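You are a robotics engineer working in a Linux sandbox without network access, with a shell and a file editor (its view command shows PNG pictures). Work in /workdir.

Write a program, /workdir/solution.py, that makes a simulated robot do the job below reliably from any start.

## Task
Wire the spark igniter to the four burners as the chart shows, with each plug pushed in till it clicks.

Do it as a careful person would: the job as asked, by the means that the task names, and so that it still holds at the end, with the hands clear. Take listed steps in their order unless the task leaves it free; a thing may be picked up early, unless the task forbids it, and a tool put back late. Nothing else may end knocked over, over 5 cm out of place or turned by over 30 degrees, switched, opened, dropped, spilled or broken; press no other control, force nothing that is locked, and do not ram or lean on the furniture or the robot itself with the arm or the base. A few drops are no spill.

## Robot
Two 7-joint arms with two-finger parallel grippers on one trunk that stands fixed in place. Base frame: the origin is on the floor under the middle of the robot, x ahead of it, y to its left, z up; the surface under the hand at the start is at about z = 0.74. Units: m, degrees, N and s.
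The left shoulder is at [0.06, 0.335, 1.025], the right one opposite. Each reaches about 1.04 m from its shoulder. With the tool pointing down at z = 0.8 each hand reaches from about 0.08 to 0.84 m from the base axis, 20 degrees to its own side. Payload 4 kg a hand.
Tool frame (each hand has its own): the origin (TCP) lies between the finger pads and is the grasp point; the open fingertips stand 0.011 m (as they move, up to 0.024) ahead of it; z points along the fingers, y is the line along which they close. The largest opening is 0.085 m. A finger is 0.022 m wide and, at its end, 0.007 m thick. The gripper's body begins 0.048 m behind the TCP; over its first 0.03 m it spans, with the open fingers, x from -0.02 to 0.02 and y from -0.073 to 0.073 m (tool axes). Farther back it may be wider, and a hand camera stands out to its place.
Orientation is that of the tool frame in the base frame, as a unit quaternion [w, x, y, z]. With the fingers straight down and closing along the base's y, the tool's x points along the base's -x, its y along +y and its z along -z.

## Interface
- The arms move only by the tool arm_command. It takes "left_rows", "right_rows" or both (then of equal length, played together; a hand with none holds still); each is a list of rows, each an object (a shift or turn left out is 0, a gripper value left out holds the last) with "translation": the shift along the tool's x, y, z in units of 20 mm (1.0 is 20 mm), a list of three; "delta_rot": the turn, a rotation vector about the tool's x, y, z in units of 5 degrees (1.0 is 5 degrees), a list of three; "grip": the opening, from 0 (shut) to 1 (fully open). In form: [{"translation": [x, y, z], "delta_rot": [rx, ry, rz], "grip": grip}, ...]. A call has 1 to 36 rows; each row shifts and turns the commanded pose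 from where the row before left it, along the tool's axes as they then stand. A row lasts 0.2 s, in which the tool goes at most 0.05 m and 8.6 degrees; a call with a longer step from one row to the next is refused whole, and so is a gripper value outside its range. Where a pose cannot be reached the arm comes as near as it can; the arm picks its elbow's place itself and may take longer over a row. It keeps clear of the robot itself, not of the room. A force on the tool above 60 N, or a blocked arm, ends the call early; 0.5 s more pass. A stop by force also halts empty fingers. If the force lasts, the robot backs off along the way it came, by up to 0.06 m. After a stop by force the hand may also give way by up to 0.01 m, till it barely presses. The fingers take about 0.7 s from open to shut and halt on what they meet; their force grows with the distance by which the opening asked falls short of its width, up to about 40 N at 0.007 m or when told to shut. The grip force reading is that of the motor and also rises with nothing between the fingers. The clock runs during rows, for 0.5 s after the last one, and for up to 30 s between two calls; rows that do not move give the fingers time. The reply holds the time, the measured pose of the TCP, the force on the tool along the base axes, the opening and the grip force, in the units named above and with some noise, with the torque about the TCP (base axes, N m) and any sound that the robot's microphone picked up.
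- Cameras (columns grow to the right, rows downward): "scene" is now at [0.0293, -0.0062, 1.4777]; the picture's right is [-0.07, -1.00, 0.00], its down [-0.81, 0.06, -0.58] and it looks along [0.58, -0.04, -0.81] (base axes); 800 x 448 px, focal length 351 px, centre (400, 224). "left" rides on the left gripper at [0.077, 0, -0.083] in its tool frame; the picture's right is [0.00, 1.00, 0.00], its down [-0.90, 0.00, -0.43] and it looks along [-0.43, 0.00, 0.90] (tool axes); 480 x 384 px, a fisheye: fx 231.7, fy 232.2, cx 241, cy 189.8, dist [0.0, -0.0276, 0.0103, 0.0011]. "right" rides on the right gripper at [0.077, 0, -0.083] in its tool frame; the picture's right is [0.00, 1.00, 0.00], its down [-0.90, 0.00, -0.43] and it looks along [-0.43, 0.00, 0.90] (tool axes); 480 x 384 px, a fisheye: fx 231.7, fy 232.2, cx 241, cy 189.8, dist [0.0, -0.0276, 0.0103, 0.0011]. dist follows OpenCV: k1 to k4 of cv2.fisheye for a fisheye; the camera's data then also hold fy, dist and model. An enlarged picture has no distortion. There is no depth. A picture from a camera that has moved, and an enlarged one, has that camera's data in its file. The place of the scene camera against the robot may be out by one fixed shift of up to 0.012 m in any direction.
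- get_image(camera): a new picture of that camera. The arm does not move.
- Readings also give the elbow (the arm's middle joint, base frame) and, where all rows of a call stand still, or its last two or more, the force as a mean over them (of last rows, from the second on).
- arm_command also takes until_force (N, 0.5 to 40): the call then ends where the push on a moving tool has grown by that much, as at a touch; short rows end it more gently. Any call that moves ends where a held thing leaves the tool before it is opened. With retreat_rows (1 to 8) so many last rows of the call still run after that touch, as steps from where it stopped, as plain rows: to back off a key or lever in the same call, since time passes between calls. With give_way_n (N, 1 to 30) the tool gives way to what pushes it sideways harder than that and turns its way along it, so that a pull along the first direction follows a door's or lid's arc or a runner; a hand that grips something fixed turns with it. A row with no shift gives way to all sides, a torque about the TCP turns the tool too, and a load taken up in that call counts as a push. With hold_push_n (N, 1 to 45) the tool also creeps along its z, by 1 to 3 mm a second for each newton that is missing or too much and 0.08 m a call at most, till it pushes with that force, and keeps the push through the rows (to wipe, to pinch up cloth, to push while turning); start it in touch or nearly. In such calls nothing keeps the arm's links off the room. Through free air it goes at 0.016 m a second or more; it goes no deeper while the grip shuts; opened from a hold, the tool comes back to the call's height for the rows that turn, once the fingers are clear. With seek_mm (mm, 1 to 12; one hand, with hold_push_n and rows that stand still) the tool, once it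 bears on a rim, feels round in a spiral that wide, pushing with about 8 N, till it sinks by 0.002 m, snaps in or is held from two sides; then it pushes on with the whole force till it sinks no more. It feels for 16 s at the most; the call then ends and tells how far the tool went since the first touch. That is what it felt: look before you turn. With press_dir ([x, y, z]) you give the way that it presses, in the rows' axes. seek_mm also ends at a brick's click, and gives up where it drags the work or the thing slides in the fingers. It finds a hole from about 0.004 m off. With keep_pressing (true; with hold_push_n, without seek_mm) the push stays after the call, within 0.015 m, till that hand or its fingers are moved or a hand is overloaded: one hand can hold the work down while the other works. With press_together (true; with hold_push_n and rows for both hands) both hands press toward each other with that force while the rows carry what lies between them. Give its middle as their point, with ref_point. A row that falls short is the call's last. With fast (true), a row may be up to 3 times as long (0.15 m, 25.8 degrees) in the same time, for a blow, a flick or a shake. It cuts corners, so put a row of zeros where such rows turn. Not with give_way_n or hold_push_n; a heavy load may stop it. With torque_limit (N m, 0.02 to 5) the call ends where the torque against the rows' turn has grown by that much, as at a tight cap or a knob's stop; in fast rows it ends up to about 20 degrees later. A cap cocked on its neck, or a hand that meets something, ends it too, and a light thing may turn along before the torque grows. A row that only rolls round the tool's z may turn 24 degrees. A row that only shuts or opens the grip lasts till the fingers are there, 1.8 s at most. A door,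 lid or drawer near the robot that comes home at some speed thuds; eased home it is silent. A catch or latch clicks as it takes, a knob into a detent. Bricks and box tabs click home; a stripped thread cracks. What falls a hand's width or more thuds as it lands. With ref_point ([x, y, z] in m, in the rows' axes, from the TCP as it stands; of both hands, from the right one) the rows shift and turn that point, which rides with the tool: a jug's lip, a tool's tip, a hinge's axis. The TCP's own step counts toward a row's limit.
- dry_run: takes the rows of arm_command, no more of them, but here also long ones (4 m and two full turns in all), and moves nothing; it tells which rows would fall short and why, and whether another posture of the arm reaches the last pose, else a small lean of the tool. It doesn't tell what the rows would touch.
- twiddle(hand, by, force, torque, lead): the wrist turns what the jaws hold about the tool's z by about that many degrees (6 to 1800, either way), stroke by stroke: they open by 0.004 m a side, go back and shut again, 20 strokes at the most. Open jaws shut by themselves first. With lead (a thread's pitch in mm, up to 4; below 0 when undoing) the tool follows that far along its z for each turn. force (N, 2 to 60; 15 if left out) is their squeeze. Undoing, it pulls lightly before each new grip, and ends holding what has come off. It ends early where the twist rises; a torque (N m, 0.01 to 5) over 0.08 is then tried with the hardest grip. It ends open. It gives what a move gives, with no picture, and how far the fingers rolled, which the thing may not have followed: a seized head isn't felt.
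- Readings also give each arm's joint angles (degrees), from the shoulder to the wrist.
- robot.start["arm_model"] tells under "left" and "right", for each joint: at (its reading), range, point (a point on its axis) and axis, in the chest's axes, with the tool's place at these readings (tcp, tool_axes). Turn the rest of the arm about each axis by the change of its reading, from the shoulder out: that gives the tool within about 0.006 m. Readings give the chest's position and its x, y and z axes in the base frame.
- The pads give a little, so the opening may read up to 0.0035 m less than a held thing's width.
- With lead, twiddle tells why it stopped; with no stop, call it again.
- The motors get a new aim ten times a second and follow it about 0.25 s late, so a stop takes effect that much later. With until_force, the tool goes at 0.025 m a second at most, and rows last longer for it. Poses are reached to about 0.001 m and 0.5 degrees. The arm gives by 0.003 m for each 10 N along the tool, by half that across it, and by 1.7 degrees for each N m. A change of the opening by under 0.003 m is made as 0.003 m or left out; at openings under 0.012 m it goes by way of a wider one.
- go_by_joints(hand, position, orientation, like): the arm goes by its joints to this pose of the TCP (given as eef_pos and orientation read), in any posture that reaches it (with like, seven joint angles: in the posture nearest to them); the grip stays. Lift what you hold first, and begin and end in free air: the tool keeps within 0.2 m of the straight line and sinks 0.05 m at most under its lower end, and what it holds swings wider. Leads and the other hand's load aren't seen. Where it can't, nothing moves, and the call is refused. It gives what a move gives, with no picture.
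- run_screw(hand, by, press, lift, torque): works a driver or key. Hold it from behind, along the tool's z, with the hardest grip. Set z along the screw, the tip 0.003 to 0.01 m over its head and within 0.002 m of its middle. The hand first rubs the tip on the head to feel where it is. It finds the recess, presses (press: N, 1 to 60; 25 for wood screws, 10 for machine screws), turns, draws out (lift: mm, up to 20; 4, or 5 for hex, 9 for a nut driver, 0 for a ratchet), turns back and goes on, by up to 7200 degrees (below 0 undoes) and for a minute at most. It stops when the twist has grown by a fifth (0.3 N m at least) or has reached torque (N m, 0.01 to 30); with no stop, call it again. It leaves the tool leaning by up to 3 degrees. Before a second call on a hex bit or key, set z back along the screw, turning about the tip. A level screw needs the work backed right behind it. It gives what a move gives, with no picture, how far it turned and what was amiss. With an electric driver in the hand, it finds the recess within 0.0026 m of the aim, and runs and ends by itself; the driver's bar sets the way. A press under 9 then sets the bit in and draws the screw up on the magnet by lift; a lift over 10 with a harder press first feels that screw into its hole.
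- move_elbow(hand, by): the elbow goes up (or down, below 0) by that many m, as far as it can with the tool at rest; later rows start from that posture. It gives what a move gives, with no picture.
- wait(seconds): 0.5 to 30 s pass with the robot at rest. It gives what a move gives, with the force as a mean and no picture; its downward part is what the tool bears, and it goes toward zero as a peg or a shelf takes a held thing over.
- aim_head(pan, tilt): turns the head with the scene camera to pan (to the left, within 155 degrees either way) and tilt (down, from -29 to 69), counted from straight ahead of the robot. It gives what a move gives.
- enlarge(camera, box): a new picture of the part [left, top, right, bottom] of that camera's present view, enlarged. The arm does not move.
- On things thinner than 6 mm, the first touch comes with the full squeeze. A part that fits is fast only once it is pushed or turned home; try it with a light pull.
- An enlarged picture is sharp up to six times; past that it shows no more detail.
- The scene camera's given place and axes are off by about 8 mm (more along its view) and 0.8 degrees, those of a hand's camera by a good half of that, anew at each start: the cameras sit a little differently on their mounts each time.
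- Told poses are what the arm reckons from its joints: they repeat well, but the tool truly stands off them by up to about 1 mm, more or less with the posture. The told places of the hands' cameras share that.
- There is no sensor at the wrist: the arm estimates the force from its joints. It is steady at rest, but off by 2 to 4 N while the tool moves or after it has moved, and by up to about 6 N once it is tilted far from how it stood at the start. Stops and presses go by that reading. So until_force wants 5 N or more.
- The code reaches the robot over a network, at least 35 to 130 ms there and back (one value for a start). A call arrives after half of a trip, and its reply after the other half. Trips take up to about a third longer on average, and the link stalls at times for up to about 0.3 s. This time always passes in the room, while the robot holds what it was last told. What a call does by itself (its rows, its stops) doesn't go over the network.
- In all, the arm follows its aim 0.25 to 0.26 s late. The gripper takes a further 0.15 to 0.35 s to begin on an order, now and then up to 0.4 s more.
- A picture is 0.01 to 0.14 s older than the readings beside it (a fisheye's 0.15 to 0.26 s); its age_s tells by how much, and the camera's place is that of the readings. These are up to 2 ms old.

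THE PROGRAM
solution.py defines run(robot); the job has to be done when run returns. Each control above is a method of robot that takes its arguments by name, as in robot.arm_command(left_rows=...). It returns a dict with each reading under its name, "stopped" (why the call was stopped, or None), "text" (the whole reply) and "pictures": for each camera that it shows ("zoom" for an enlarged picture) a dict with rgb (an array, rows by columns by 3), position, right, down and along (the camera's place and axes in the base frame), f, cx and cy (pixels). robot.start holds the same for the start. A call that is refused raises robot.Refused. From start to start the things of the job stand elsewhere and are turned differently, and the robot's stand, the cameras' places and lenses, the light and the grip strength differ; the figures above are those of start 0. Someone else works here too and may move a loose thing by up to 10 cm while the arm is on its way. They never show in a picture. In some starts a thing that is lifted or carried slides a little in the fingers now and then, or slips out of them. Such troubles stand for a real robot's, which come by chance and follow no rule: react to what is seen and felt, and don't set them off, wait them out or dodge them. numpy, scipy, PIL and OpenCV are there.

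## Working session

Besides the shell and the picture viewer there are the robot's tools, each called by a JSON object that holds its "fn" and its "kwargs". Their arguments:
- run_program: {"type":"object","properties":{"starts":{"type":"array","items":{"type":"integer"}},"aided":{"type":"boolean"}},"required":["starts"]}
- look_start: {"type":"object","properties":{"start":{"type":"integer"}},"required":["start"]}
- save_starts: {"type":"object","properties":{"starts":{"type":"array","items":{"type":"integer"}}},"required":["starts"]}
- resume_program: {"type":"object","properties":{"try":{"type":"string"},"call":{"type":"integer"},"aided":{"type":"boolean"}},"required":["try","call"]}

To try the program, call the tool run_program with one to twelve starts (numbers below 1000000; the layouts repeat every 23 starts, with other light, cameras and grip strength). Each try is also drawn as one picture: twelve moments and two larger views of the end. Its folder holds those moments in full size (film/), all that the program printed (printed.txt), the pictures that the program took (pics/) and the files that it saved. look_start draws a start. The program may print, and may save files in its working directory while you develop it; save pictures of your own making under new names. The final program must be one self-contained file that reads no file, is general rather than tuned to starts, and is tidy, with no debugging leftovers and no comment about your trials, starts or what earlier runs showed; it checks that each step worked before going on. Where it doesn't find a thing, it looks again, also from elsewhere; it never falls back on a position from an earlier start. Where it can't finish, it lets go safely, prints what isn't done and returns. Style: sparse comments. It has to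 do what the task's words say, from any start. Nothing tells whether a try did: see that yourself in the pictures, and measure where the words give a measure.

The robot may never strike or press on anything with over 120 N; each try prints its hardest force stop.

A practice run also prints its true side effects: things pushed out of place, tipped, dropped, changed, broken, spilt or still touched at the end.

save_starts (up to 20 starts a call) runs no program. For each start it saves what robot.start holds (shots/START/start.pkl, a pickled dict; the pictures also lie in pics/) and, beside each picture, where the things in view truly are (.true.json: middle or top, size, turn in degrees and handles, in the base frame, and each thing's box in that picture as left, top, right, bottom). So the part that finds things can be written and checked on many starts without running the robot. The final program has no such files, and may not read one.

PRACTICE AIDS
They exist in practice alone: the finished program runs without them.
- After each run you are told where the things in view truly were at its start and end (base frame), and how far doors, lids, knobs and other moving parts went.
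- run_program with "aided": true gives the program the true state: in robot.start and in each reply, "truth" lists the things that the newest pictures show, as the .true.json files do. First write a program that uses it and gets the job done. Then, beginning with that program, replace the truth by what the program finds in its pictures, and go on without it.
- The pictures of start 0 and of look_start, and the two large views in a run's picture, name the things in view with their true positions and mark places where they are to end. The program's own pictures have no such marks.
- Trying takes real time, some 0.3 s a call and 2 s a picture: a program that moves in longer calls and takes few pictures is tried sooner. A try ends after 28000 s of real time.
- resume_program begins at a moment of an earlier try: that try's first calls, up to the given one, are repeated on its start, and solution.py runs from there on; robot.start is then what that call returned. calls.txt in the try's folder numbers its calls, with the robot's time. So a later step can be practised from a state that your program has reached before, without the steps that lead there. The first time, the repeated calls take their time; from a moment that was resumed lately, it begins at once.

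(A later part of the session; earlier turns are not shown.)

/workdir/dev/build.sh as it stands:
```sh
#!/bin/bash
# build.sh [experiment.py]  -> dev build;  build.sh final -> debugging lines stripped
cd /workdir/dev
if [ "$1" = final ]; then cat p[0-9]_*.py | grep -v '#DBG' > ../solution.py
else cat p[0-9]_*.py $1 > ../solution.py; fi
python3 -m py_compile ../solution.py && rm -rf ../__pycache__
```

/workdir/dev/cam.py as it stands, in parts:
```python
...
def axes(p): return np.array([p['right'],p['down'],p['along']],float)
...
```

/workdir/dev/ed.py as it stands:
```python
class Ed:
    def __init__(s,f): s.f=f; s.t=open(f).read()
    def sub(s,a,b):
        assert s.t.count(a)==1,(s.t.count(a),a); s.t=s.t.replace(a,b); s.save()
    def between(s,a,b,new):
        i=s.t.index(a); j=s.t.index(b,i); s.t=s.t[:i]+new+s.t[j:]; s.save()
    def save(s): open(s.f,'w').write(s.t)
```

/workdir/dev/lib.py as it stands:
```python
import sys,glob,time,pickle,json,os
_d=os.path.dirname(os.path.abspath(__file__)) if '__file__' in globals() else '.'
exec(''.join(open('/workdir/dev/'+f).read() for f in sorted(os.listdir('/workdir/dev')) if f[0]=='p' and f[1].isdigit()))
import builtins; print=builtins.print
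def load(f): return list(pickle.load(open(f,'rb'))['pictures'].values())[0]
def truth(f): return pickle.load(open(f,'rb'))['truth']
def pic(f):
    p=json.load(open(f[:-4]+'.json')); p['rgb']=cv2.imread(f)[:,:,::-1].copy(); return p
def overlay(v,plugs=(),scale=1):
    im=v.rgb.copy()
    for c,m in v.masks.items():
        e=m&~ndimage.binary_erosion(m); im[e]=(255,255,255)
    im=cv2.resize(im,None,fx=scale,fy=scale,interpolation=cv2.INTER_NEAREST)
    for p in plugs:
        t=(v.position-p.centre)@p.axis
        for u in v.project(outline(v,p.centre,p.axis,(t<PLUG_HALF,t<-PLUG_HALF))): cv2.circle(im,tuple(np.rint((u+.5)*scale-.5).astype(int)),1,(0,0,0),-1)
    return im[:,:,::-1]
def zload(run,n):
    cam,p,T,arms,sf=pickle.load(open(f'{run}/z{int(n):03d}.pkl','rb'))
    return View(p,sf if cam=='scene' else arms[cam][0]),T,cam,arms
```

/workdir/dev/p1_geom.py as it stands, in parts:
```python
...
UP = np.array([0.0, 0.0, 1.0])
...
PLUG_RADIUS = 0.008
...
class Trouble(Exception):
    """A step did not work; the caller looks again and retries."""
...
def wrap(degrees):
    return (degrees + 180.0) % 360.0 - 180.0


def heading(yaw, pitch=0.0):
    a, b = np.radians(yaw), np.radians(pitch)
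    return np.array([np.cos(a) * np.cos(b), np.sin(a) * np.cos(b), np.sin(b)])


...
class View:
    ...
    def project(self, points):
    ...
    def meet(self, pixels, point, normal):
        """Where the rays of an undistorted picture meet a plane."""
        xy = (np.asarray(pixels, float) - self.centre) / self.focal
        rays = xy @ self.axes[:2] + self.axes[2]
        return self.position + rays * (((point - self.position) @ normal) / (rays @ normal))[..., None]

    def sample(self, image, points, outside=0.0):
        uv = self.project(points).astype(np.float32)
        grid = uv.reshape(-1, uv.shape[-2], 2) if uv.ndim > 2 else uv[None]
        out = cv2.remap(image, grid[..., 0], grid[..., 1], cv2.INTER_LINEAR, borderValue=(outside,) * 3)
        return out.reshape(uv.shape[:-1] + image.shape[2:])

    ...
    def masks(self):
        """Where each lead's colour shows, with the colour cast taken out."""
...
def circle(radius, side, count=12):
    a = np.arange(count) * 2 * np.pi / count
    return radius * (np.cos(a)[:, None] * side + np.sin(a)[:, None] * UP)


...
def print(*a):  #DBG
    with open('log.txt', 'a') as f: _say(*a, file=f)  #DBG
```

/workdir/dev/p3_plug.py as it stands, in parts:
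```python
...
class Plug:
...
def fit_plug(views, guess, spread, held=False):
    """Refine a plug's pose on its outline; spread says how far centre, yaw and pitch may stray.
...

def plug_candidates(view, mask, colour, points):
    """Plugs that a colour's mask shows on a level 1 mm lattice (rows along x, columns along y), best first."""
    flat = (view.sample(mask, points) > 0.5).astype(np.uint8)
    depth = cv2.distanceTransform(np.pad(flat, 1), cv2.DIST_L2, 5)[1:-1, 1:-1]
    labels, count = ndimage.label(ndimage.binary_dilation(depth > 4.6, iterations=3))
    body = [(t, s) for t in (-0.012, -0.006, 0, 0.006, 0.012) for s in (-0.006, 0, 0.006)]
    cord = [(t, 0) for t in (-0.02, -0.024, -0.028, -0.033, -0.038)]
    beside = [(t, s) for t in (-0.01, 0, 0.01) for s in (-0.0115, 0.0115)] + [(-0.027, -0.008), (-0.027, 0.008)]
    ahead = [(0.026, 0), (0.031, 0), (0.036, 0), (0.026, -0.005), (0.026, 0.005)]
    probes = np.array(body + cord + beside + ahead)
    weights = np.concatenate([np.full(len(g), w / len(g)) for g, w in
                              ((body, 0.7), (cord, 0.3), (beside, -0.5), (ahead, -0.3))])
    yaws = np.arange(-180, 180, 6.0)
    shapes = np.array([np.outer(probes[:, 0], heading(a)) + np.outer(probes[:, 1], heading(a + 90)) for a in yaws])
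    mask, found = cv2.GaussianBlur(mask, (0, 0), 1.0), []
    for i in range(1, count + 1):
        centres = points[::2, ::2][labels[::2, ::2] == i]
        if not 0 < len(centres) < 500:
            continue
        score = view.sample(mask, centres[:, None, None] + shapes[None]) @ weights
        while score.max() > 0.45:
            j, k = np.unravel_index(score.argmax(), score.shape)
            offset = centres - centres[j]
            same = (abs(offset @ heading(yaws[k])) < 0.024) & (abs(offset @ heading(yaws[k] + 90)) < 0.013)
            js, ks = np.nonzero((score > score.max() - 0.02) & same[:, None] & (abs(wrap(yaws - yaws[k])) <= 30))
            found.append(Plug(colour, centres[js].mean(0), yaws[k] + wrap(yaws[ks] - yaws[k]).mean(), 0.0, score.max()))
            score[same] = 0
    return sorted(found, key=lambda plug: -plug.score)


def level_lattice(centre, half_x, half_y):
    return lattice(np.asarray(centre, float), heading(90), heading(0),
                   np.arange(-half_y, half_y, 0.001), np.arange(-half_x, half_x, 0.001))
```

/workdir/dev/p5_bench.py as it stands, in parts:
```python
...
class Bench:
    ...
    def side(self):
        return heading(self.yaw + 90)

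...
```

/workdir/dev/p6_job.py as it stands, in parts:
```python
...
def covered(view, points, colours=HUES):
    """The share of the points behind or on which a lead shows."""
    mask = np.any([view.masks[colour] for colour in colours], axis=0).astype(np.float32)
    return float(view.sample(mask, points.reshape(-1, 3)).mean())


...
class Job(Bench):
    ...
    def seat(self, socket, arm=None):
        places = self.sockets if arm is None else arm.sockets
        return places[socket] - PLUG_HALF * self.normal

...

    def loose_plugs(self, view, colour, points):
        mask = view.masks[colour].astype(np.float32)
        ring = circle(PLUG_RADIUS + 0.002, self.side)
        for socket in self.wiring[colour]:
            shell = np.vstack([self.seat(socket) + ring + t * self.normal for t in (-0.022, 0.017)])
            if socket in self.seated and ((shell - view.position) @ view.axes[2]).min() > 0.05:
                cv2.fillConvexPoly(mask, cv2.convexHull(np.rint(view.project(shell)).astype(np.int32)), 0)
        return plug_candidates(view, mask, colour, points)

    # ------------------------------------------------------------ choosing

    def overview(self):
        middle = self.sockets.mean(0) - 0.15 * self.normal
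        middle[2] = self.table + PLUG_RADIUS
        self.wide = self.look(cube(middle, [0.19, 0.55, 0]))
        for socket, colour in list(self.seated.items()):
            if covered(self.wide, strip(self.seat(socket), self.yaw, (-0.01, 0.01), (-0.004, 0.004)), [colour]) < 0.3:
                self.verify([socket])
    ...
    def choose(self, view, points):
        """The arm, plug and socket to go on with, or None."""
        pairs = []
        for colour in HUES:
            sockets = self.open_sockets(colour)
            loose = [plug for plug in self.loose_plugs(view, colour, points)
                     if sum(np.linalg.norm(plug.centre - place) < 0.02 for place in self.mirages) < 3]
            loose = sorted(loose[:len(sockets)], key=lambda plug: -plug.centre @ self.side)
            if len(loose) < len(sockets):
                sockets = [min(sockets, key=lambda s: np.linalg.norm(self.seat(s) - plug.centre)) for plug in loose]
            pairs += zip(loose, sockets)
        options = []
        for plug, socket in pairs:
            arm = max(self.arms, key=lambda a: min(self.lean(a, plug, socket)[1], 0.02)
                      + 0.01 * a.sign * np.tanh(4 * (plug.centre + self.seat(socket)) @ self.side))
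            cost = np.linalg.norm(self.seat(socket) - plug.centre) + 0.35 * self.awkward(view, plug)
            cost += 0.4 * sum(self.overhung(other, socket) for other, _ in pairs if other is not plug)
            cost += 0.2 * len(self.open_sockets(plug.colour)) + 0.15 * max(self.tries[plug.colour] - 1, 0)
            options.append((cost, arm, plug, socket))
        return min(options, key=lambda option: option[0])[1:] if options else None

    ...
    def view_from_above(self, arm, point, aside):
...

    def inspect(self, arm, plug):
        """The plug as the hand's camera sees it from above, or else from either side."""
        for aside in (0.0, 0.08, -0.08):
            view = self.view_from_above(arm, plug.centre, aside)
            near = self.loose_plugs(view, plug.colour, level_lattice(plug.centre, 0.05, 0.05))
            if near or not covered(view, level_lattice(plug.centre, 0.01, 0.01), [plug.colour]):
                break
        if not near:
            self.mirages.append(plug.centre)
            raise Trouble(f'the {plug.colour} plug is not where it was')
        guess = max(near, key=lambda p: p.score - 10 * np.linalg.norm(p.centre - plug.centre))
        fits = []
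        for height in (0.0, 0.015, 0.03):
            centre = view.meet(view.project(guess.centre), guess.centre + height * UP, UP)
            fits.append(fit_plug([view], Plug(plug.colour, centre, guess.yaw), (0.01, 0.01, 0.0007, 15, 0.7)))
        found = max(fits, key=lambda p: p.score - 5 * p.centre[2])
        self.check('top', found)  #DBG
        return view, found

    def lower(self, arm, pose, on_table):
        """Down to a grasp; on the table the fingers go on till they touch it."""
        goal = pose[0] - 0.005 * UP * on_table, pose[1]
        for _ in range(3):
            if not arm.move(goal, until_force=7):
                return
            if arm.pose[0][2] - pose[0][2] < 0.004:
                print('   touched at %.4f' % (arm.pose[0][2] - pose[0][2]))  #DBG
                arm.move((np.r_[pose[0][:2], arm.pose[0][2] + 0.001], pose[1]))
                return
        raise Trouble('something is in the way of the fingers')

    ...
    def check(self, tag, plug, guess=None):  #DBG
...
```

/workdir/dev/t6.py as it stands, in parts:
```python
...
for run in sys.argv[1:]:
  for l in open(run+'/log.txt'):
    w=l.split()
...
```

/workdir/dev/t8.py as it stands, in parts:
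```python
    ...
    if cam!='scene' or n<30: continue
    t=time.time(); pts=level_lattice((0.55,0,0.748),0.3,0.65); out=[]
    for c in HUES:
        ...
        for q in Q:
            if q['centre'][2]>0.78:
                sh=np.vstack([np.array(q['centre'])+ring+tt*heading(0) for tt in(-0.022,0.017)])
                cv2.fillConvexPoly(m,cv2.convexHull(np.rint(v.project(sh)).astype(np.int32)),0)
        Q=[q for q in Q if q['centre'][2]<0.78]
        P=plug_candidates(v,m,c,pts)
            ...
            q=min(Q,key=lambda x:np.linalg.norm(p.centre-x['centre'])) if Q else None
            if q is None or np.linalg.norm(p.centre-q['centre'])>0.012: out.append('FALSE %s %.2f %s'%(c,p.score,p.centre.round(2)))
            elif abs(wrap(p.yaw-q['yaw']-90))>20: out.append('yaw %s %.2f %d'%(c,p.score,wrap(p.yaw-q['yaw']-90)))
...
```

```bash
cd /workdir/dev; python3 - <<'E'
from ed import Ed
e=Ed('p3_plug.py')
e.between('def plug_candidates(','def level_lattice(','''def erase(view, mask, centre, yaw):
    """Take a plug out of a mask."""
    ring = circle(PLUG_RADIUS + 0.002, heading(yaw + 90))
    shell = np.vstack([centre + ring + t * heading(yaw) for t in (-0.022, 0.017)])
    if ((shell - view.position) @ view.axes[2]).min() > 0.05:
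        cv2.fillConvexPoly(mask, cv2.convexHull(np.rint(view.project(shell)).astype(np.int32)), 0)


def plug_candidates(view, mask, colour, points):
    """Plugs that a colour's mask shows on a level 1 mm lattice (rows along x, columns along y), best first."""
    flat = (view.sample(mask, points) > 0.5).astype(np.uint8)
    depth = cv2.distanceTransform(np.pad(flat, 1), cv2.DIST_L2, 5)[1:-1, 1:-1]
    labels, count = ndimage.label(ndimage.binary_dilation(depth > 4.6, iterations=3))
    groups = [(0.3, itertools.product((-0.012, -0.006, 0, 0.006, 0.012), [0])),
              (0.45, itertools.product((-0.012, -0.006, 0, 0.006, 0.012), (-0.006, 0.006))),
              (0.25, itertools.product((-0.02, -0.024, -0.028, -0.033, -0.038), [0])),
              (-0.4, itertools.product((-0.01, 0, 0.01), (-0.0115, 0.0115))),
              (-0.3, itertools.product((-0.026, -0.032), (-0.007, 0.007))),
              (-0.4, [(0.024, 0), (0.029, 0), (0.034, 0), (0.026, -0.004), (0.026, 0.004)])]
    groups = [(weight, np.array(list(probes))) for weight, probes in groups]
    weights = np.concatenate([np.full(len(probes), weight / len(probes)) for weight, probes in groups])
    probes, yaws = np.vstack([probes for _, probes in groups]), np.arange(-180, 180, 6.0)
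    shapes = np.array([np.outer(probes[:, 0], heading(a)) + np.outer(probes[:, 1], heading(a + 90)) for a in yaws])
    mask, found = cv2.GaussianBlur(mask, (0, 0), 1.0), []
    for i in range(1, count + 1):
        centres = points[::2, ::2][labels[::2, ::2] == i]
        for _ in range(2 if 0 < len(centres) < 500 else 0):
            score = view.sample(mask, centres[:, None, None] + shapes[None]) @ weights
            if score.max() < 0.45:
                break
            j, k = np.unravel_index(score.argmax(), score.shape)
            same = (np.linalg.norm(centres - centres[j], axis=1) < 0.01)[:, None] & (abs(wrap(yaws - yaws[k])) <= 30)
            js, ks = np.nonzero(same & (score > score.max() - 0.02))
            found.append(Plug(colour, centres[js].mean(0), yaws[k] + wrap(yaws[ks] - yaws[k]).mean(), 0.0, score.max()))
            erase(view, mask, found[-1].centre, found[-1].yaw)
    return sorted(found, key=lambda plug: -plug.score)


''')
e=Ed('p6_job.py')
e.between('    def loose_plugs(','    # ------------------------------------------------------------ choosing','''    def loose_plugs(self, view, colour, points):
        mask = view.masks[colour].astype(np.float32)
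        for socket in set(self.wiring[colour]) & set(self.seated):
            erase(view, mask, self.seat(socket), self.yaw)
        return plug_candidates(view, mask, colour, points)

''')
e.between('    def inspect(self','    def lower(','''    def inspect(self, arm, plug):
        """The plug as the hand's camera sees it from above, or else from either side."""
        for aside in (0.0, 0.08, -0.08):
            view = self.view_from_above(arm, plug.centre, aside)
            fits = []
            for guess in self.loose_plugs(view, plug.colour, level_lattice(plug.centre, 0.045, 0.045))[:2]:
                for flip, height in itertools.product((0, 180), (0.0, 0.015, 0.03)):
                    centre = view.meet(view.project(guess.centre), guess.centre + height * UP, UP)
                    fits.append(fit_plug([view], Plug(plug.colour, centre, guess.yaw + flip), (0.01, 0.01, 0.0007, 15, 0.7)))
            found = max(fits, key=lambda p: p.score - 4 * np.linalg.norm(p.centre - plug.centre), default=None)
            if found: self.check('top', found)  #DBG
            if found and found.score > 0.55:
                return view, found
            if not covered(view, level_lattice(plug.centre, 0.01, 0.01), [plug.colour]):
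                break
        self.mirages.append(plug.centre)
        raise Trouble(f'the {plug.colour} plug is not where it was')

''')
e=Ed('t8.py')
e.between("            if q['centre'][2]>0.78:","        Q=[q for q in Q if","            if q['centre'][2]>0.78: erase(v,m,np.array(q['centre']),0)\n")
e.sub("pts=level_lattice((0.55,0,0.748),0.3,0.65)","pts=level_lattice((0.52,0,0.748),0.25,0.65)")
e.sub("out.append('FALSE %s %.2f %s'%(c,p.score,p.centre.round(2)))","out.append('FALSE %s %.2f %s'%(c,p.score,p.centre[:2].round(2)))")
E
python3 t8.py ../runs/012_start{0,3,8,12,13} | cut -c1-150; cat > t9.py <<'E'
from lib import *
# top-view fits: right way round vs flipped
for run in sys.argv[1:]:
  out=[]
  for l in open(run+'/log.txt'):
    w=l.split()
    if w and w[0]=='step': col=w[3]
    if w and w[0]=='top' and 'ERR' in l:
        v,T,cam,_=zload(run,w[-1]); c=np.array([float(x) for x in l[l.index('[')+1:l.index(']')].split()])
        t=min([t for t in T if t['name']==col+' plug'],key=lambda t:np.linalg.norm(c-t['centre']))
        g=plug_candidates(v,v.masks[col].astype(np.float32),col,level_lattice(c,0.03,0.03))[0]
        f=[fit_plug([v],Plug(col,g.centre,g.yaw+a),(0.01,0.01,0.0007,15,0.7)) for a in(0,180)]
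        out.append('%.2f:%.2f/%.2f(%d)'%(g.score,f[0].score,f[1].score,wrap(f[0].yaw-t['yaw']-90)))
  print(' '.join(out))
v,T,cam,_=zload('../runs/012_start13',277)
m=v.masks['green'].astype(np.float32); erase(v,m,np.array([0.635,-0.305,0.785]),0)
for g in plug_candidates(v,m,'green',level_lattice((0.6278,-0.2927,0.748),0.05,0.05)): 
    print(g.centre,g.yaw,g.score,[fit_plug([v],Plug('green',g.centre,g.yaw+a),(0.01,0.01,0.0007,15,0.7)).score for a in(0,180)])
E
python3 t9.py ../runs/012_start{0,3,8,12,13}
```

```text
2_start0 46 0.4 ['FALSE yellow 0.59 [ 0.34 -0.03]']
2_start0 77 0.4 ['FALSE yellow 0.62 [ 0.34 -0.05]']
2_start0 107 0.3 ['FALSE yellow 0.60 [ 0.35 -0.06]']
2_start0 138 0.3 ['FALSE yellow 0.60 [ 0.35 -0.06]']
2_start0 168 0.3 ['FALSE yellow 0.59 [ 0.35 -0.06]']
2_start0 199 0.3 ['FALSE yellow 0.60 [ 0.35 -0.06]']
2_start0 259 0.2 ['FALSE yellow 0.49 [0.68 0.02]']
2_start0 272 0.2 ['FALSE yellow 0.49 [0.68 0.02]']
2_start3 105 0.3 ['FALSE yellow 0.50 [ 0.57 -0.14]']
2_start3 134 0.3 ['FALSE yellow 0.48 [ 0.58 -0.14]']
2_start3 192 0.2 ['low red 0.66', 'FALSE yellow 0.55 [0.57 0.08]']
2_start3 222 0.2 ['FALSE yellow 0.51 [0.57 0.08]']
2_start3 253 0.2 ['yaw red 0.67 -177', 'FALSE yellow 0.51 [0.57 0.08]']
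2_start3 266 0.2 ['FALSE red 0.52 [0.57 0.12]', 'FALSE yellow 0.57 [ 0.57 -0.14]', 'FALSE yellow 0.54 [0.57 0.08]']
2_start8 197 0.2 ['MISS red', 'FALSE red 0.63 [0.58 0.03]']
2_start8 241 0.2 ['FALSE yellow 0.57 [0.67 0.02]']
2_start8 254 0.2 ['FALSE yellow 0.56 [0.67 0.02]']
2_start8 284 0.2 ['FALSE yellow 0.56 [0.67 0.03]']
2_start8 297 0.2 ['FALSE yellow 0.55 [0.67 0.02]']
_start12 76 0.3 ['FALSE yellow 0.53 [ 0.62 -0.03]']
_start12 104 0.3 ['FALSE yellow 0.50 [ 0.63 -0.03]']
_start12 133 0.3 ['FALSE yellow 0.57 [ 0.5  -0.13]', 'FALSE yellow 0.49 [ 0.63 -0.03]']
_start12 211 0.3 ['FALSE red 0.54 [ 0.62 -0.01]', 'FALSE red 0.45 [0.67 0.02]', 'FALSE yellow 0.56 [ 0.5  -0.13]', 'FALSE yellow 0.56 [ 0.51 -0.08]', 
_start12 226 0.2 ['FALSE red 0.48 [ 0.59 -0.05]', 'FALSE yellow 0.48 [ 0.66 -0.03]']
_start12 286 0.2 ['FALSE yellow 0.56 [ 0.5  -0.11]']
_start12 306 0.2 ['FALSE yellow 0.57 [ 0.5  -0.12]']
_start13 46 0.4 ['FALSE red 0.62 [0.3  0.07]']
_start13 78 0.4 ['FALSE red 0.62 [0.3  0.08]', 'FALSE yellow 0.48 [ 0.63 -0.2 ]']
_start13 109 0.3 ['FALSE yellow 0.55 [0.62 0.02]']
_start13 139 0.3 ['FALSE yellow 0.46 [0.59 0.02]']
_start13 170 0.3 ['FALSE yellow 0.54 [0.54 0.02]']
_start13 199 0.3 ['FALSE yellow 0.55 [0.55 0.02]']
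_start13 212 0.3 ['FALSE yellow 0.55 [0.55 0.02]']
_start13 243 0.2 ['FALSE yellow 0.59 [0.62 0.02]']
_start13 274 0.2 ['FALSE yellow 0.55 [0.58 0.02]']
_start13 279 0.2 ['FALSE yellow 0.56 [0.58 0.02]']
_start13 284 0.2 ['FALSE yellow 0.55 [0.58 0.02]']
_start13 294 0.2 ['FALSE yellow 0.54 [0.58 0.02]']
_start13 299 0.2 ['FALSE yellow 0.57 [0.58 0.02]']
0.99:0.96/0.85(0) 1.00:0.98/0.85(0) 0.97:0.94/0.85(0) 1.00:0.96/0.87(0) 1.00:0.96/0.87(0) 1.00:0.96/0.83(0) 0.98:0.96/0.85(0) 0.97:0.96/0.85(0) 1.00:0.96/0.87(0)
1.00:0.98/0.87(0) 1.00:0.96/0.83(0) 1.00:0.98/0.87(0) 1.00:0.96/0.87(0) 0.99:0.94/0.77(0) 1.00:0.96/0.77(0) 0.99:0.96/0.85(0) 0.89:0.96/0.89(0) 1.00:0.96/0.87(0)
1.00:0.96/0.85(0) 1.00:0.96/0.85(0) 0.98:0.98/0.87(0) 1.00:0.96/0.83(0) 1.00:0.77/0.77(0) 0.85:0.74/0.60(0) 1.00:0.96/0.87(0) 1.00:1.00/0.87(0) 1.00:0.96/0.87(0) 0.97:0.85/0.70(0) 0.98:0.96/0.87(0)
1.00:0.98/0.87(0) 1.00:0.96/0.87(0) 1.00:0.96/0.87(0) 0.99:0.96/0.85(0) 0.99:0.98/0.85(0) 0.99:0.96/0.85(0) 0.86:0.83/0.57(0) 1.00:0.96/0.87(0) 1.00:0.96/0.87(0) 0.99:0.96/0.87(0) 1.00:0.98/0.87(0)
1.00:0.96/0.85(0) 1.00:0.96/0.85(0) 1.00:0.98/0.87(0) 1.00:0.96/0.87(0) 1.00:0.98/0.87(0) 0.94:0.96/0.87(0) 0.99:0.98/0.87(0) 1.00:1.00/0.87(0)
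[ 0.6198 -0.2887  0.748 ] -24.0 0.8847471634298563 [0.7872340425531915, 0.6808510638297872]
```

```bash
cd /workdir/dev; python3 - <<'E'
from ed import Ed
e=Ed('p6_job.py')
e.sub('''                for flip, height in itertools.product((0, 180), (0.0, 0.015, 0.03)):
''','''                for height in (0.0, 0.015, 0.03) if guess.score > 0.6 else ():
''')
e.sub("guess.yaw + flip), (0.01","guess.yaw), (0.01")
e.sub("for place in self.mirages) < 3]","for place in self.mirages) < 2]")
E
cat > rep.sh <<'E'
#!/bin/bash
# rep.sh NNN : digest of logs
for d in /workdir/runs/$1_start*; do echo "== ${d##*/} $(grep -c '^step' $d/log.txt) steps; pushes: $(awk '/push/{gsub(/[][]/," "); if (-$3>m) m=-$3} /snap/{printf "%.0f ", m; m=0}' $d/log.txt)"
grep -E -B0 'again|moving|by joints|slid|pop|not home|not done|did not|thud|heard [^s]' $d/log.txt | cut -c1-${2:-150}; grep '   stop' $d/log.txt | grep -v 'force on the tool changed' | cut -c1-150; done
E
chmod +x rep.sh; ./build.sh
```

```text
(no output)
```

{"fn": "run_program", "kwargs": {"starts": [9,13,15,19,21,22,4,5], "aided": true}}

```text
start 9: the program ran to its end; ended at 479 s after 330 calls; force stops 0; side effects: none; picture: runs/014_start9/film.png
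truly, at the start (base frame, m): red ignition lead middle [0.336, -0.002, 0.744]; red plug middle [0.443, -0.101, 0.748], turned -102.0 degrees; red plug middle [0.476, 0.04, 0.748], turned -103.0 degrees; yellow ignition lead middle [0.412, -0.155, 0.743]; yellow plug middle [0.547, -0.1, 0.748], turned -97.0 degrees; yellow plug middle [0.53, -0.239, 0.748], turned -97.0 degrees; blue ignition lead middle [0.279, 0.103, 0.743]; blue plug middle [0.387, 0.003, 0.748], turned -107.0 degrees; blue plug middle [0.417, 0.138, 0.748], turned -105.0 degrees; green ignition lead middle [0.358, -0.355, 0.743]; green plug middle [0.503, -0.353, 0.748], turned -118.0 degrees; green plug middle [0.437, -0.477, 0.748], turned -118.0 degrees
truly, at the end (base frame, m): red ignition lead middle [0.46, 0.027, 0.76]; red plug middle [0.585, -0.031, 0.785], turned -90.0 degrees; red plug middle [0.585, 0.085, 0.785], turned -90.0 degrees; yellow ignition lead middle [0.465, -0.182, 0.759]; yellow plug middle [0.585, -0.077, 0.785], turned -90.0 degrees; yellow plug middle [0.585, -0.285, 0.785], turned -90.0 degrees; blue ignition lead middle [0.485, 0.041, 0.768]; blue plug middle [0.585, -0.123, 0.785], turned -90.0 degrees; blue plug middle [0.584, 0.205, 0.784], turned -89.0 degrees; green ignition lead middle [0.467, -0.286, 0.761]; green plug middle [0.584, -0.169, 0.784], turned -90.0 degrees; green plug middle [0.585, -0.405, 0.785], turned -90.0 degrees
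seated 8 troubles 0 moves 1

start 13: the program ran to its end; ended at 479 s after 351 calls; force stops 0; side effects: none; picture: runs/014_start13/film.png
truly, at the start (base frame, m): red ignition lead middle [0.382, 0.066, 0.743]; red plug middle [0.471, -0.048, 0.748], turned -113.0 degrees; red plug middle [0.527, 0.08, 0.748], turned -113.0 degrees; yellow ignition lead middle [0.47, -0.097, 0.743]; yellow plug middle [0.579, -0.012, 0.748], turned -76.0 degrees; yellow plug middle [0.613, -0.148, 0.748], turned -76.0 degrees; blue ignition lead middle [0.375, 0.253, 0.743]; blue plug middle [0.453, 0.13, 0.748], turned -119.0 degrees; blue plug middle [0.521, 0.253, 0.748], turned -119.0 degrees; green ignition lead middle [0.537, -0.406, 0.743]; green plug middle [0.624, -0.29, 0.748], turned -66.0 degrees; green plug middle [0.682, -0.418, 0.748], turned -66.0 degrees
truly, at the end (base frame, m): red ignition lead middle [0.51, 0.125, 0.76]; red plug middle [0.635, 0.069, 0.785], turned -90.0 degrees; red plug middle [0.635, 0.185, 0.785], turned -90.0 degrees; yellow ignition lead middle [0.516, -0.071, 0.759]; yellow plug middle [0.635, 0.023, 0.785], turned -90.0 degrees; yellow plug middle [0.635, -0.185, 0.785], turned -90.0 degrees; blue ignition lead middle [0.537, 0.141, 0.763]; blue plug middle [0.635, -0.023, 0.785], turned -90.0 degrees; blue plug middle [0.635, 0.305, 0.784], turned -89.0 degrees; green ignition lead middle [0.518, -0.187, 0.761]; green plug middle [0.635, -0.069, 0.785], turned -91.0 degrees; green plug middle [0.635, -0.305, 0.785], turned -90.0 degrees
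seated 8 troubles 0 moves 2

start 15: the program ran to its end; ended at 477 s after 331 calls; force stops 0; side effects: none; picture: runs/014_start15/film.png
truly, at the start (base frame, m): red ignition lead middle [0.496, 0.004, 0.744]; red plug middle [0.64, 0.014, 0.748], turned -61.0 degrees; red plug middle [0.56, 0.14, 0.749], turned -44.0 degrees; yellow ignition lead middle [0.53, 0.018, 0.746]; yellow plug middle [0.648, 0.108, 0.748], turned -84.0 degrees; yellow plug middle [0.662, -0.038, 0.748], turned -78.0 degrees; blue ignition lead middle [0.519, 0.355, 0.743]; blue plug middle [0.599, 0.233, 0.748], turned -118.0 degrees; blue plug middle [0.665, 0.357, 0.748], turned -118.0 degrees; green ignition lead middle [0.48, -0.234, 0.743]; green plug middle [0.598, -0.148, 0.748], turned -83.0 degrees; green plug middle [0.616, -0.287, 0.748], turned -83.0 degrees
truly, at the end (base frame, m): red ignition lead middle [0.56, 0.225, 0.76]; red plug middle [0.685, 0.169, 0.785], turned -90.0 degrees; red plug middle [0.685, 0.285, 0.785], turned -90.0 degrees; yellow ignition lead middle [0.565, 0.021, 0.759]; yellow plug middle [0.685, 0.123, 0.785], turned -90.0 degrees; yellow plug middle [0.685, -0.085, 0.784], turned -90.0 degrees; blue ignition lead middle [0.586, 0.24, 0.764]; blue plug middle [0.685, 0.077, 0.785], turned -91.0 degrees; blue plug middle [0.685, 0.405, 0.785], turned -90.0 degrees; green ignition lead middle [0.568, -0.087, 0.761]; green plug middle [0.685, 0.031, 0.785], turned -90.0 degrees; green plug middle [0.685, -0.205, 0.784], turned -90.0 degrees
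seated 8 troubles 0 moves 1

start 19: the program ran to its end; ended at 448 s after 336 calls; force stops 0; side effects: none; picture: runs/014_start19/film.png
truly, at the start (base frame, m): red ignition lead middle [0.42, -0.054, 0.743]; red plug middle [0.572, -0.074, 0.748], turned -70.0 degrees; red plug middle [0.505, 0.053, 0.748], turned -78.0 degrees; yellow ignition lead middle [0.433, -0.066, 0.744]; yellow plug middle [0.563, 0.005, 0.748], turned -92.0 degrees; yellow plug middle [0.556, -0.137, 0.748], turned -84.0 degrees; blue ignition lead middle [0.431, 0.264, 0.743]; blue plug middle [0.575, 0.286, 0.748], turned -53.0 degrees; blue plug middle [0.49, 0.397, 0.748], turned -53.0 degrees; green ignition lead middle [0.355, -0.315, 0.743]; green plug middle [0.483, -0.245, 0.748], turned -90.0 degrees; green plug middle [0.483, -0.385, 0.748], turned -90.0 degrees
truly, at the end (base frame, m): red ignition lead middle [0.462, 0.11, 0.76]; red plug middle [0.585, 0.069, 0.785], turned -89.0 degrees; red plug middle [0.585, 0.185, 0.784], turned -89.0 degrees; yellow ignition lead middle [0.47, -0.058, 0.759]; yellow plug middle [0.585, 0.023, 0.785], turned -90.0 degrees; yellow plug middle [0.584, -0.185, 0.784], turned -91.0 degrees; blue ignition lead middle [0.484, 0.141, 0.769]; blue plug middle [0.585, -0.023, 0.785], turned -90.0 degrees; blue plug middle [0.584, 0.305, 0.785], turned -89.0 degrees; green ignition lead middle [0.467, -0.188, 0.759]; green plug middle [0.584, -0.069, 0.784], turned -90.0 degrees; green plug middle [0.584, -0.305, 0.784], turned -90.0 degrees
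seated 8 troubles 0 moves 1

start 21: the program ran to its end; ended at 445 s after 327 calls; force stops 0; side effects: none; picture: runs/014_start21/film.png
truly, at the start (base frame, m): red ignition lead middle [0.415, 0.073, 0.744]; red plug middle [0.503, -0.033, 0.748], turned -110.0 degrees; red plug middle [0.56, 0.078, 0.748], turned -114.0 degrees; yellow ignition lead middle [0.394, -0.215, 0.744]; yellow plug middle [0.473, -0.093, 0.748], turned -57.0 degrees; yellow plug middle [0.54, -0.216, 0.748], turned -66.0 degrees; blue ignition lead middle [0.434, 0.085, 0.743]; blue plug middle [0.576, 0.035, 0.748], turned -81.0 degrees; blue plug middle [0.544, 0.174, 0.748], turned -85.0 degrees; green ignition lead middle [0.457, -0.299, 0.743]; green plug middle [0.602, -0.318, 0.748], turned -127.0 degrees; green plug middle [0.518, -0.43, 0.748], turned -126.0 degrees
truly, at the end (base frame, m): red ignition lead middle [0.51, 0.075, 0.76]; red plug middle [0.635, 0.019, 0.785], turned -90.0 degrees; red plug middle [0.635, 0.135, 0.785], turned -90.0 degrees; yellow ignition lead middle [0.515, -0.132, 0.759]; yellow plug middle [0.635, -0.027, 0.784], turned -90.0 degrees; yellow plug middle [0.635, -0.235, 0.785], turned -90.0 degrees; blue ignition lead middle [0.536, 0.091, 0.764]; blue plug middle [0.635, -0.073, 0.785], turned -90.0 degrees; blue plug middle [0.635, 0.255, 0.785], turned -90.0 degrees; green ignition lead middle [0.517, -0.235, 0.761]; green plug middle [0.634, -0.119, 0.784], turned -90.0 degrees; green plug middle [0.635, -0.355, 0.785], turned -90.0 degrees
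seated 8 troubles 0 moves 1

start 22: the program ran to its end; ended at 482 s after 343 calls; force stops 0; side effects: none; picture: runs/014_start22/film.png
truly, at the start (base frame, m): red ignition lead middle [0.478, -0.073, 0.744]; red plug middle [0.621, -0.086, 0.748], turned -67.0 degrees; red plug middle [0.567, 0.043, 0.748], turned -64.0 degrees; yellow ignition lead middle [0.436, -0.079, 0.743]; yellow plug middle [0.562, -0.011, 0.748], turned -91.0 degrees; yellow plug middle [0.563, -0.153, 0.748], turned -89.0 degrees; blue ignition lead middle [0.469, 0.261, 0.743]; blue plug middle [0.539, 0.134, 0.748], turned -122.0 degrees; blue plug middle [0.614, 0.252, 0.748], turned -122.0 degrees; green ignition lead middle [0.503, -0.295, 0.743]; green plug middle [0.605, -0.192, 0.748], turned -73.0 degrees; green plug middle [0.645, -0.326, 0.748], turned -73.0 degrees
truly, at the end (base frame, m): red ignition lead middle [0.56, 0.131, 0.761]; red plug middle [0.685, 0.069, 0.785], turned -90.0 degrees; red plug middle [0.685, 0.185, 0.785], turned -90.0 degrees; yellow ignition lead middle [0.565, -0.08, 0.759]; yellow plug middle [0.685, 0.023, 0.785], turned -90.0 degrees; yellow plug middle [0.685, -0.185, 0.784], turned -91.0 degrees; blue ignition lead middle [0.585, 0.144, 0.767]; blue plug middle [0.685, -0.023, 0.785], turned -92.0 degrees; blue plug middle [0.685, 0.305, 0.785], turned -90.0 degrees; green ignition lead middle [0.567, -0.188, 0.761]; green plug middle [0.685, -0.069, 0.784], turned -90.0 degrees; green plug middle [0.683, -0.305, 0.784], turned -91.0 degrees
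seated 8 troubles 0 moves 2

start 4: the program ran to its end; ended at 487 s after 341 calls; force stops 0; side effects: none; picture: runs/014_start4/film.png
truly, at the start (base frame, m): red ignition lead middle [0.435, -0.007, 0.743]; red plug middle [0.567, -0.068, 0.748], turned -86.0 degrees; red plug middle [0.557, 0.072, 0.748], turned -86.0 degrees; yellow ignition lead middle [0.507, -0.215, 0.743]; yellow plug middle [0.607, -0.11, 0.748], turned -72.0 degrees; yellow plug middle [0.65, -0.243, 0.748], turned -72.0 degrees; blue ignition lead middle [0.426, 0.224, 0.743]; blue plug middle [0.533, 0.125, 0.748], turned -104.0 degrees; blue plug middle [0.566, 0.261, 0.748], turned -104.0 degrees; green ignition lead middle [0.335, -0.231, 0.742]; green plug middle [0.403, -0.103, 0.748], turned -57.0 degrees; green plug middle [0.479, -0.22, 0.748], turned -56.0 degrees
truly, at the end (base frame, m): red ignition lead middle [0.516, 0.1, 0.761]; red plug middle [0.635, 0.069, 0.785], turned -89.0 degrees; red plug middle [0.635, 0.185, 0.785], turned -90.0 degrees; yellow ignition lead middle [0.517, -0.068, 0.76]; yellow plug middle [0.635, 0.023, 0.785], turned -91.0 degrees; yellow plug middle [0.635, -0.185, 0.785], turned -91.0 degrees; blue ignition lead middle [0.536, 0.142, 0.765]; blue plug middle [0.635, -0.023, 0.785], turned -91.0 degrees; blue plug middle [0.635, 0.305, 0.785], turned -89.0 degrees; green ignition lead middle [0.519, -0.177, 0.775]; green plug middle [0.635, -0.305, 0.785], turned -90.0 degrees; green plug middle [0.634, -0.069, 0.785], turned 89.0 degrees
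seated 8 troubles 0 moves 2

start 5: the program ran to its end; ended at 449 s after 328 calls; force stops 0; side effects: none; picture: runs/014_start5/film.png
truly, at the start (base frame, m): red ignition lead middle [0.425, 0.178, 0.743]; red plug middle [0.534, 0.083, 0.748], turned -102.0 degrees; red plug middle [0.564, 0.219, 0.748], turned -102.0 degrees; yellow ignition lead middle [0.407, -0.038, 0.743]; yellow plug middle [0.531, 0.037, 0.748], turned -88.0 degrees; yellow plug middle [0.537, -0.103, 0.748], turned -88.0 degrees; blue ignition lead middle [0.499, 0.448, 0.743]; blue plug middle [0.591, 0.335, 0.748], turned -112.0 degrees; blue plug middle [0.644, 0.465, 0.748], turned -112.0 degrees; green ignition lead middle [0.448, -0.1, 0.744]; green plug middle [0.584, -0.046, 0.748], turned -98.0 degrees; green plug middle [0.564, -0.186, 0.748], turned -98.0 degrees
truly, at the end (base frame, m): red ignition lead middle [0.51, 0.175, 0.76]; red plug middle [0.635, 0.119, 0.784], turned -90.0 degrees; red plug middle [0.635, 0.235, 0.785], turned -90.0 degrees; yellow ignition lead middle [0.515, -0.036, 0.759]; yellow plug middle [0.635, 0.073, 0.785], turned -90.0 degrees; yellow plug middle [0.635, -0.135, 0.785], turned -90.0 degrees; blue ignition lead middle [0.535, 0.192, 0.769]; blue plug middle [0.635, 0.027, 0.785], turned -91.0 degrees; blue plug middle [0.635, 0.355, 0.785], turned -90.0 degrees; green ignition lead middle [0.517, -0.136, 0.761]; green plug middle [0.635, -0.019, 0.785], turned -90.0 degrees; green plug middle [0.634, -0.255, 0.784], turned -90.0 degrees
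seated 8 troubles 0 moves 1
```

```bash
cd /workdir/dev; ./rep.sh 014; grep -h 'touched at' ../runs/014_start*/log.txt | awk '{printf "%.1f ", $3*1000}'; echo; grep -c gripped ../runs/014_start*/log.txt | tr '\n' ' '; echo; grep -h 'hole' ../runs/014_start*/log.txt | awk '{printf "%.1f ", $NF*1000}'; echo; grep -h 'seat . gap' ../runs/014_start*/log.txt | sed 's/.*gap \([-0-9.]*\).*score \([0-9.]*\).*/\1 \2/' | sort -n | awk '{a[NR]=$1; if(NR==1||$2<m)m=$2} END{print a[1],a[int(NR/2)],a[NR-1],a[NR],"minscore",m}'; grep 'seat 7' ../runs/014_start22/log.txt; grep -A12 'right green.*-> 3' ../runs/014_start4/log.txt | cut -c1-150 | tail -30
```

```text
== 014_start13 10 steps; pushes: 30 24 22 25 22 22 21 23 
moving the blue plug to a free place
--
moving the green plug to a free place
== 014_start15 9 steps; pushes: 22 26 23 24 27 25 20 21 
   by joints left [0.3289 0.4499 1.0798] [93.4, -47.9, 56.7, 103.7, 39.7, 103.3, 143.2]
--
moving the blue plug to a free place
== 014_start19 9 steps; pushes: 16 26 23 22 24 22 14 23 
moving the blue plug to a free place
== 014_start21 9 steps; pushes: 27 23 25 19 16 15 26 24 
moving the blue plug to a free place
== 014_start22 10 steps; pushes: 16 27 25 14 23 21 20 20 
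moving the red plug to a free place
--
moving the red plug to a free place
== 014_start4 10 steps; pushes: 23 22 23 20 18 21 18 15 
moving the yellow plug to a free place
--
moving the green plug to a free place
== 014_start5 9 steps; pushes: 23 20 21 16 19 23 20 18 
moving the blue plug to a free place
== 014_start9 9 steps; pushes: 13 18 17 24 20 23 19 23 
   by joints right [ 0.3299 -0.4506  1.0803] [41.6, -7.2, 59.6, 103.6, 6.3, 80.0, -163.3]
--
moving the blue plug to a free place
-2.5 -1.3 -1.1 -1.2 -0.8 -1.2 -2.2 -0.5 -2.9 -2.2 -2.8 -2.4 -0.3 -0.0 -2.1 -2.9 0.1 0.5 0.1 -2.0 -2.3 -1.8 -2.0 -2.1 -0.9 -1.2 -2.0 -2.0 -2.4 -0.9 -1.3 -2.1 -1.8 -2.2 -0.9 -1.3 -3.0 -1.2 -0.6 -3.2 
../runs/014_start13/log.txt:10 ../runs/014_start15/log.txt:9 ../runs/014_start19/log.txt:9 ../runs/014_start21/log.txt:9 ../runs/014_start22/log.txt:10 ../runs/014_start4/log.txt:10 ../runs/014_start5/log.txt:9 ../runs/014_start9/log.txt:9 
17.6 19.9 20.5 20.2 19.7 19.7 18.6 17.8 16.8 16.9 17.4 18.4 18.3 17.2 18.9 18.9 18.3 18.4 22.0 21.5 19.0 17.4 22.5 22.3 17.0 18.2 17.4 16.9 16.8 17.4 17.2 17.3 19.6 18.5 18.7 18.4 19.1 17.6 18.3 17.7 18.4 18.1 17.5 18.2 18.4 17.3 18.7 17.5 19.5 19.7 18.7 18.2 19.0 19.4 17.9 20.2 17.3 21.2 17.1 15.7 21.7 17.0 17.0 17.4 
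-1.3 -0.2 1.5 1.7 minscore 0.96
   seat 7 gap 0.9 [ 0.6835 -0.3057  0.7845] yaw -0.3 pitch 0.5 score 1.00 ERR [ 0.5 -0.7 -0.5] yaw -0 tilt 91 pic 74
   seat 7 gap 1.1 [ 0.6832 -0.3055  0.7845] yaw -0.7 pitch 0.4 score 1.00 ERR [ 0.2 -0.5  0.5] yaw 0 tilt 92 pic 342
step 411.5 right green [ 0.5443 -0.096   0.749 ] 54 -> 3
   top [ 0.5432 -0.0967  0.7489] yaw 54.9 pitch -0.7 score 0.96 ERR [ 0.2  1.3 -0.1] yaw 178 tilt 88 pic 290
   near [ 0.5428 -0.0966  0.7493] yaw 54.8 pitch -2.2 score 0.98 ERR [-0.2  1.4  0.3] yaw 178 tilt 88 pic 294
   gripped 0.0157 0.025335307383674066 [-0.3  1.1  0.7]
   held [ 0.5932 -0.0682  0.7879] yaw 0.2 pitch 3.5 score 1.00 from guess [-1.   1.1 -0.1] 1.9 ERR [0.2 0.8 0.9] yaw -175 tilt 93 pic 301
   hole True [0.0006 0.3415 0.2768] tilt 15.1 ahead 0.0035 depth 0.0175
     push 0.0035 [-5.7  0.2  2.2]
     push 0.0048 [-8.   0.3  3.7]
     push 0.0056 [-10.   -0.6   3.4]
     push 0.0068 [-13.3  -1.6   3.7]
   heard snap 443.3
     push 0.0103 [-11.3  -1.5   0.9]
   seat 3 gap 0.1 [ 0.6337 -0.0681  0.7863] yaw -0.1 pitch 0.5 score 1.00 ERR [-0.3  0.9  1.3] yaw -179 tilt 91 pic 314
```

View /workdir/runs/014_start4/film.png

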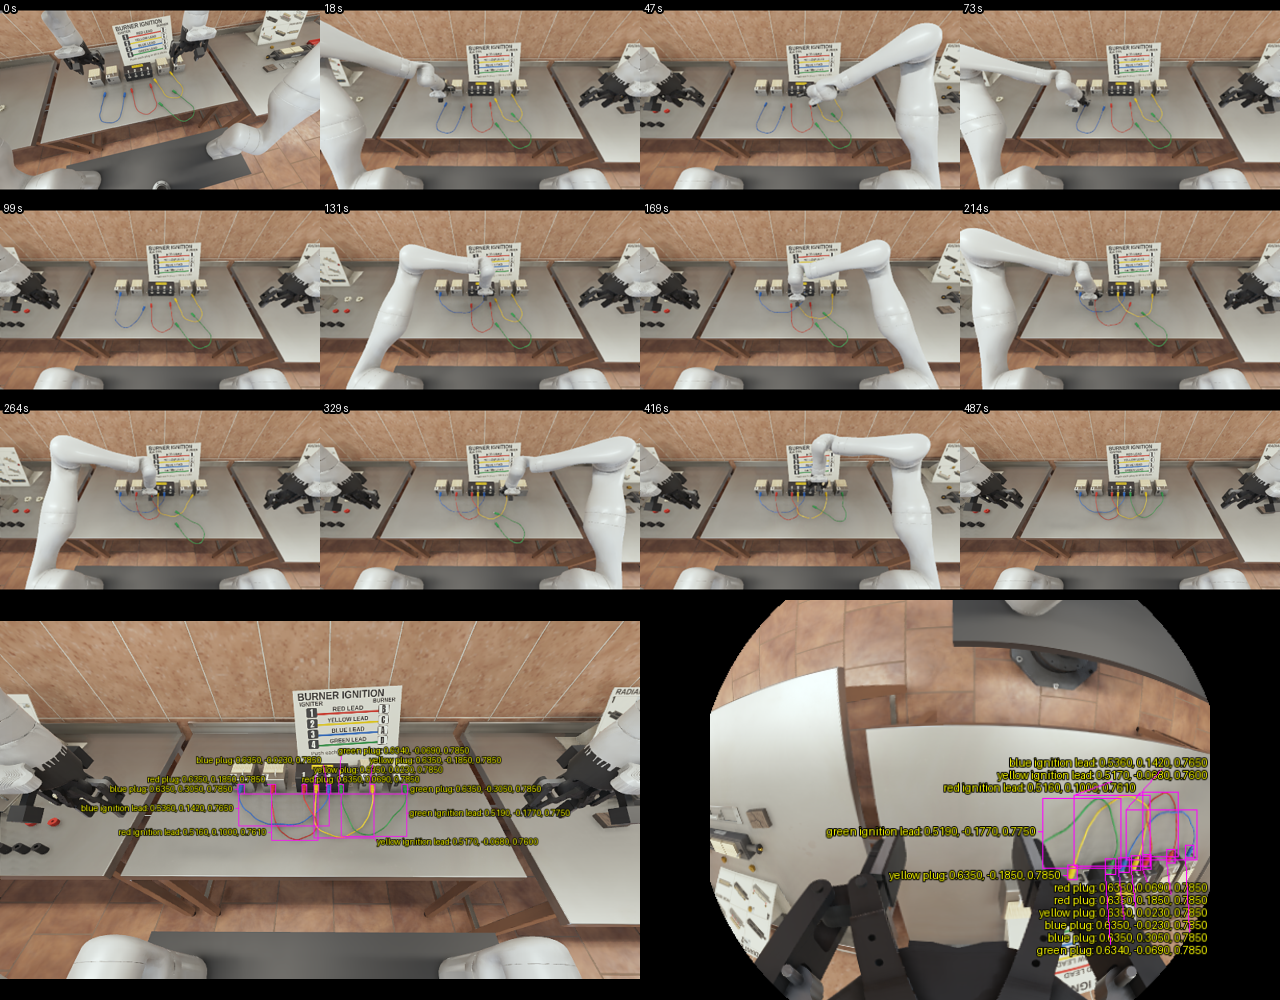

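```bash
cd /workdir/dev; grep -B12 'seat 7 gap 0.9' ../runs/014_start22/log.txt | cut -c1-150; cat > t10.py <<'E'
from lib import *
# jumps of leads that the robot was not handling
for run in sys.argv[1:]:
    steps=[]
    for l in open(run+'/log.txt'):
        w=l.split()
        if w and w[0]=='step': col=w[3]
        if w and w[0]=='top': steps.append((int(w[-1]),col))
    last={};out=[]
    for f in sorted(glob.glob(run+'/z*.pkl'),key=lambda f:int(f.split('/z')[-1][:-4])):
        n=int(f.split('/z')[-1][:-4]); T=pickle.load(open(f,'rb'))[2] or []
        for t in T:
            if 'lead' in t['name'] or 'chart' in t['name']:
                c=t['name'].split()[0]
                if c in last:
                    n0,p=last[c]; d=np.linalg.norm(np.array(t['centre'])-p)
                    if d>0.02 and not any(cc==c and n0-35<=k<n for k,cc in steps): out.append('%s %d-%d %.3f'%(c,n0,n,d))
                last[c]=(n,np.array(t['centre']))
    print(run.split('/')[-1],out)
E
python3 t10.py ../runs/01[124]_start*
```

```text
   near [ 0.6452 -0.3263  0.7478] yaw 16.5 pitch 0.1 score 0.99 ERR [ 0.2 -0.3 -0.2] yaw -0 tilt 90 pic 53
   stop right 73.2 [ 0.6374 -0.329   0.7656] [-3.2  2.   1. ] 1 (right hand): the force on the tool changed by as much as was a
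   touched at -0.0020
   gripped 0.016 0.026369227088677838 [-3.1  1.  -1. ]
   held [ 0.6438 -0.3057  0.7844] yaw 0.5 pitch 1.7 score 1.00 from guess [ 0.  -0.9 -0. ] 0.1 ERR [-0.2 -0.7 -0.6] yaw 0 tilt 91 pic 61
   hole True [-0.0002 -0.1213  0.1777] tilt 15.0 ahead 0.0028 depth 0.0196
     push 0.0030 [-4.9 -0.4  1.7]
     push 0.0042 [-6.5 -0.1  2.3]
     push 0.0050 [-11.2   0.8   2.9]
     push 0.0060 [-16.3  -0.1   4.5]
   heard snap 90.3
     push 0.0092 [-13.7  -1.1   2.5]
   seat 7 gap 0.9 [ 0.6835 -0.3057  0.7845] yaw -0.3 pitch 0.5 score 1.00 ERR [ 0.5 -0.7 -0.5] yaw -0 tilt 91 pic 74
011_start1 []
012_start0 ['red 279-286 0.056']
012_start12 []
012_start13 []
012_start3 []
012_start8 []
012_start9 []
014_start13 []
014_start15 []
014_start19 []
014_start21 []
014_start22 ['red 153-165 0.022']
014_start4 ['yellow 175-182 0.031']
014_start5 []
014_start9 []
```

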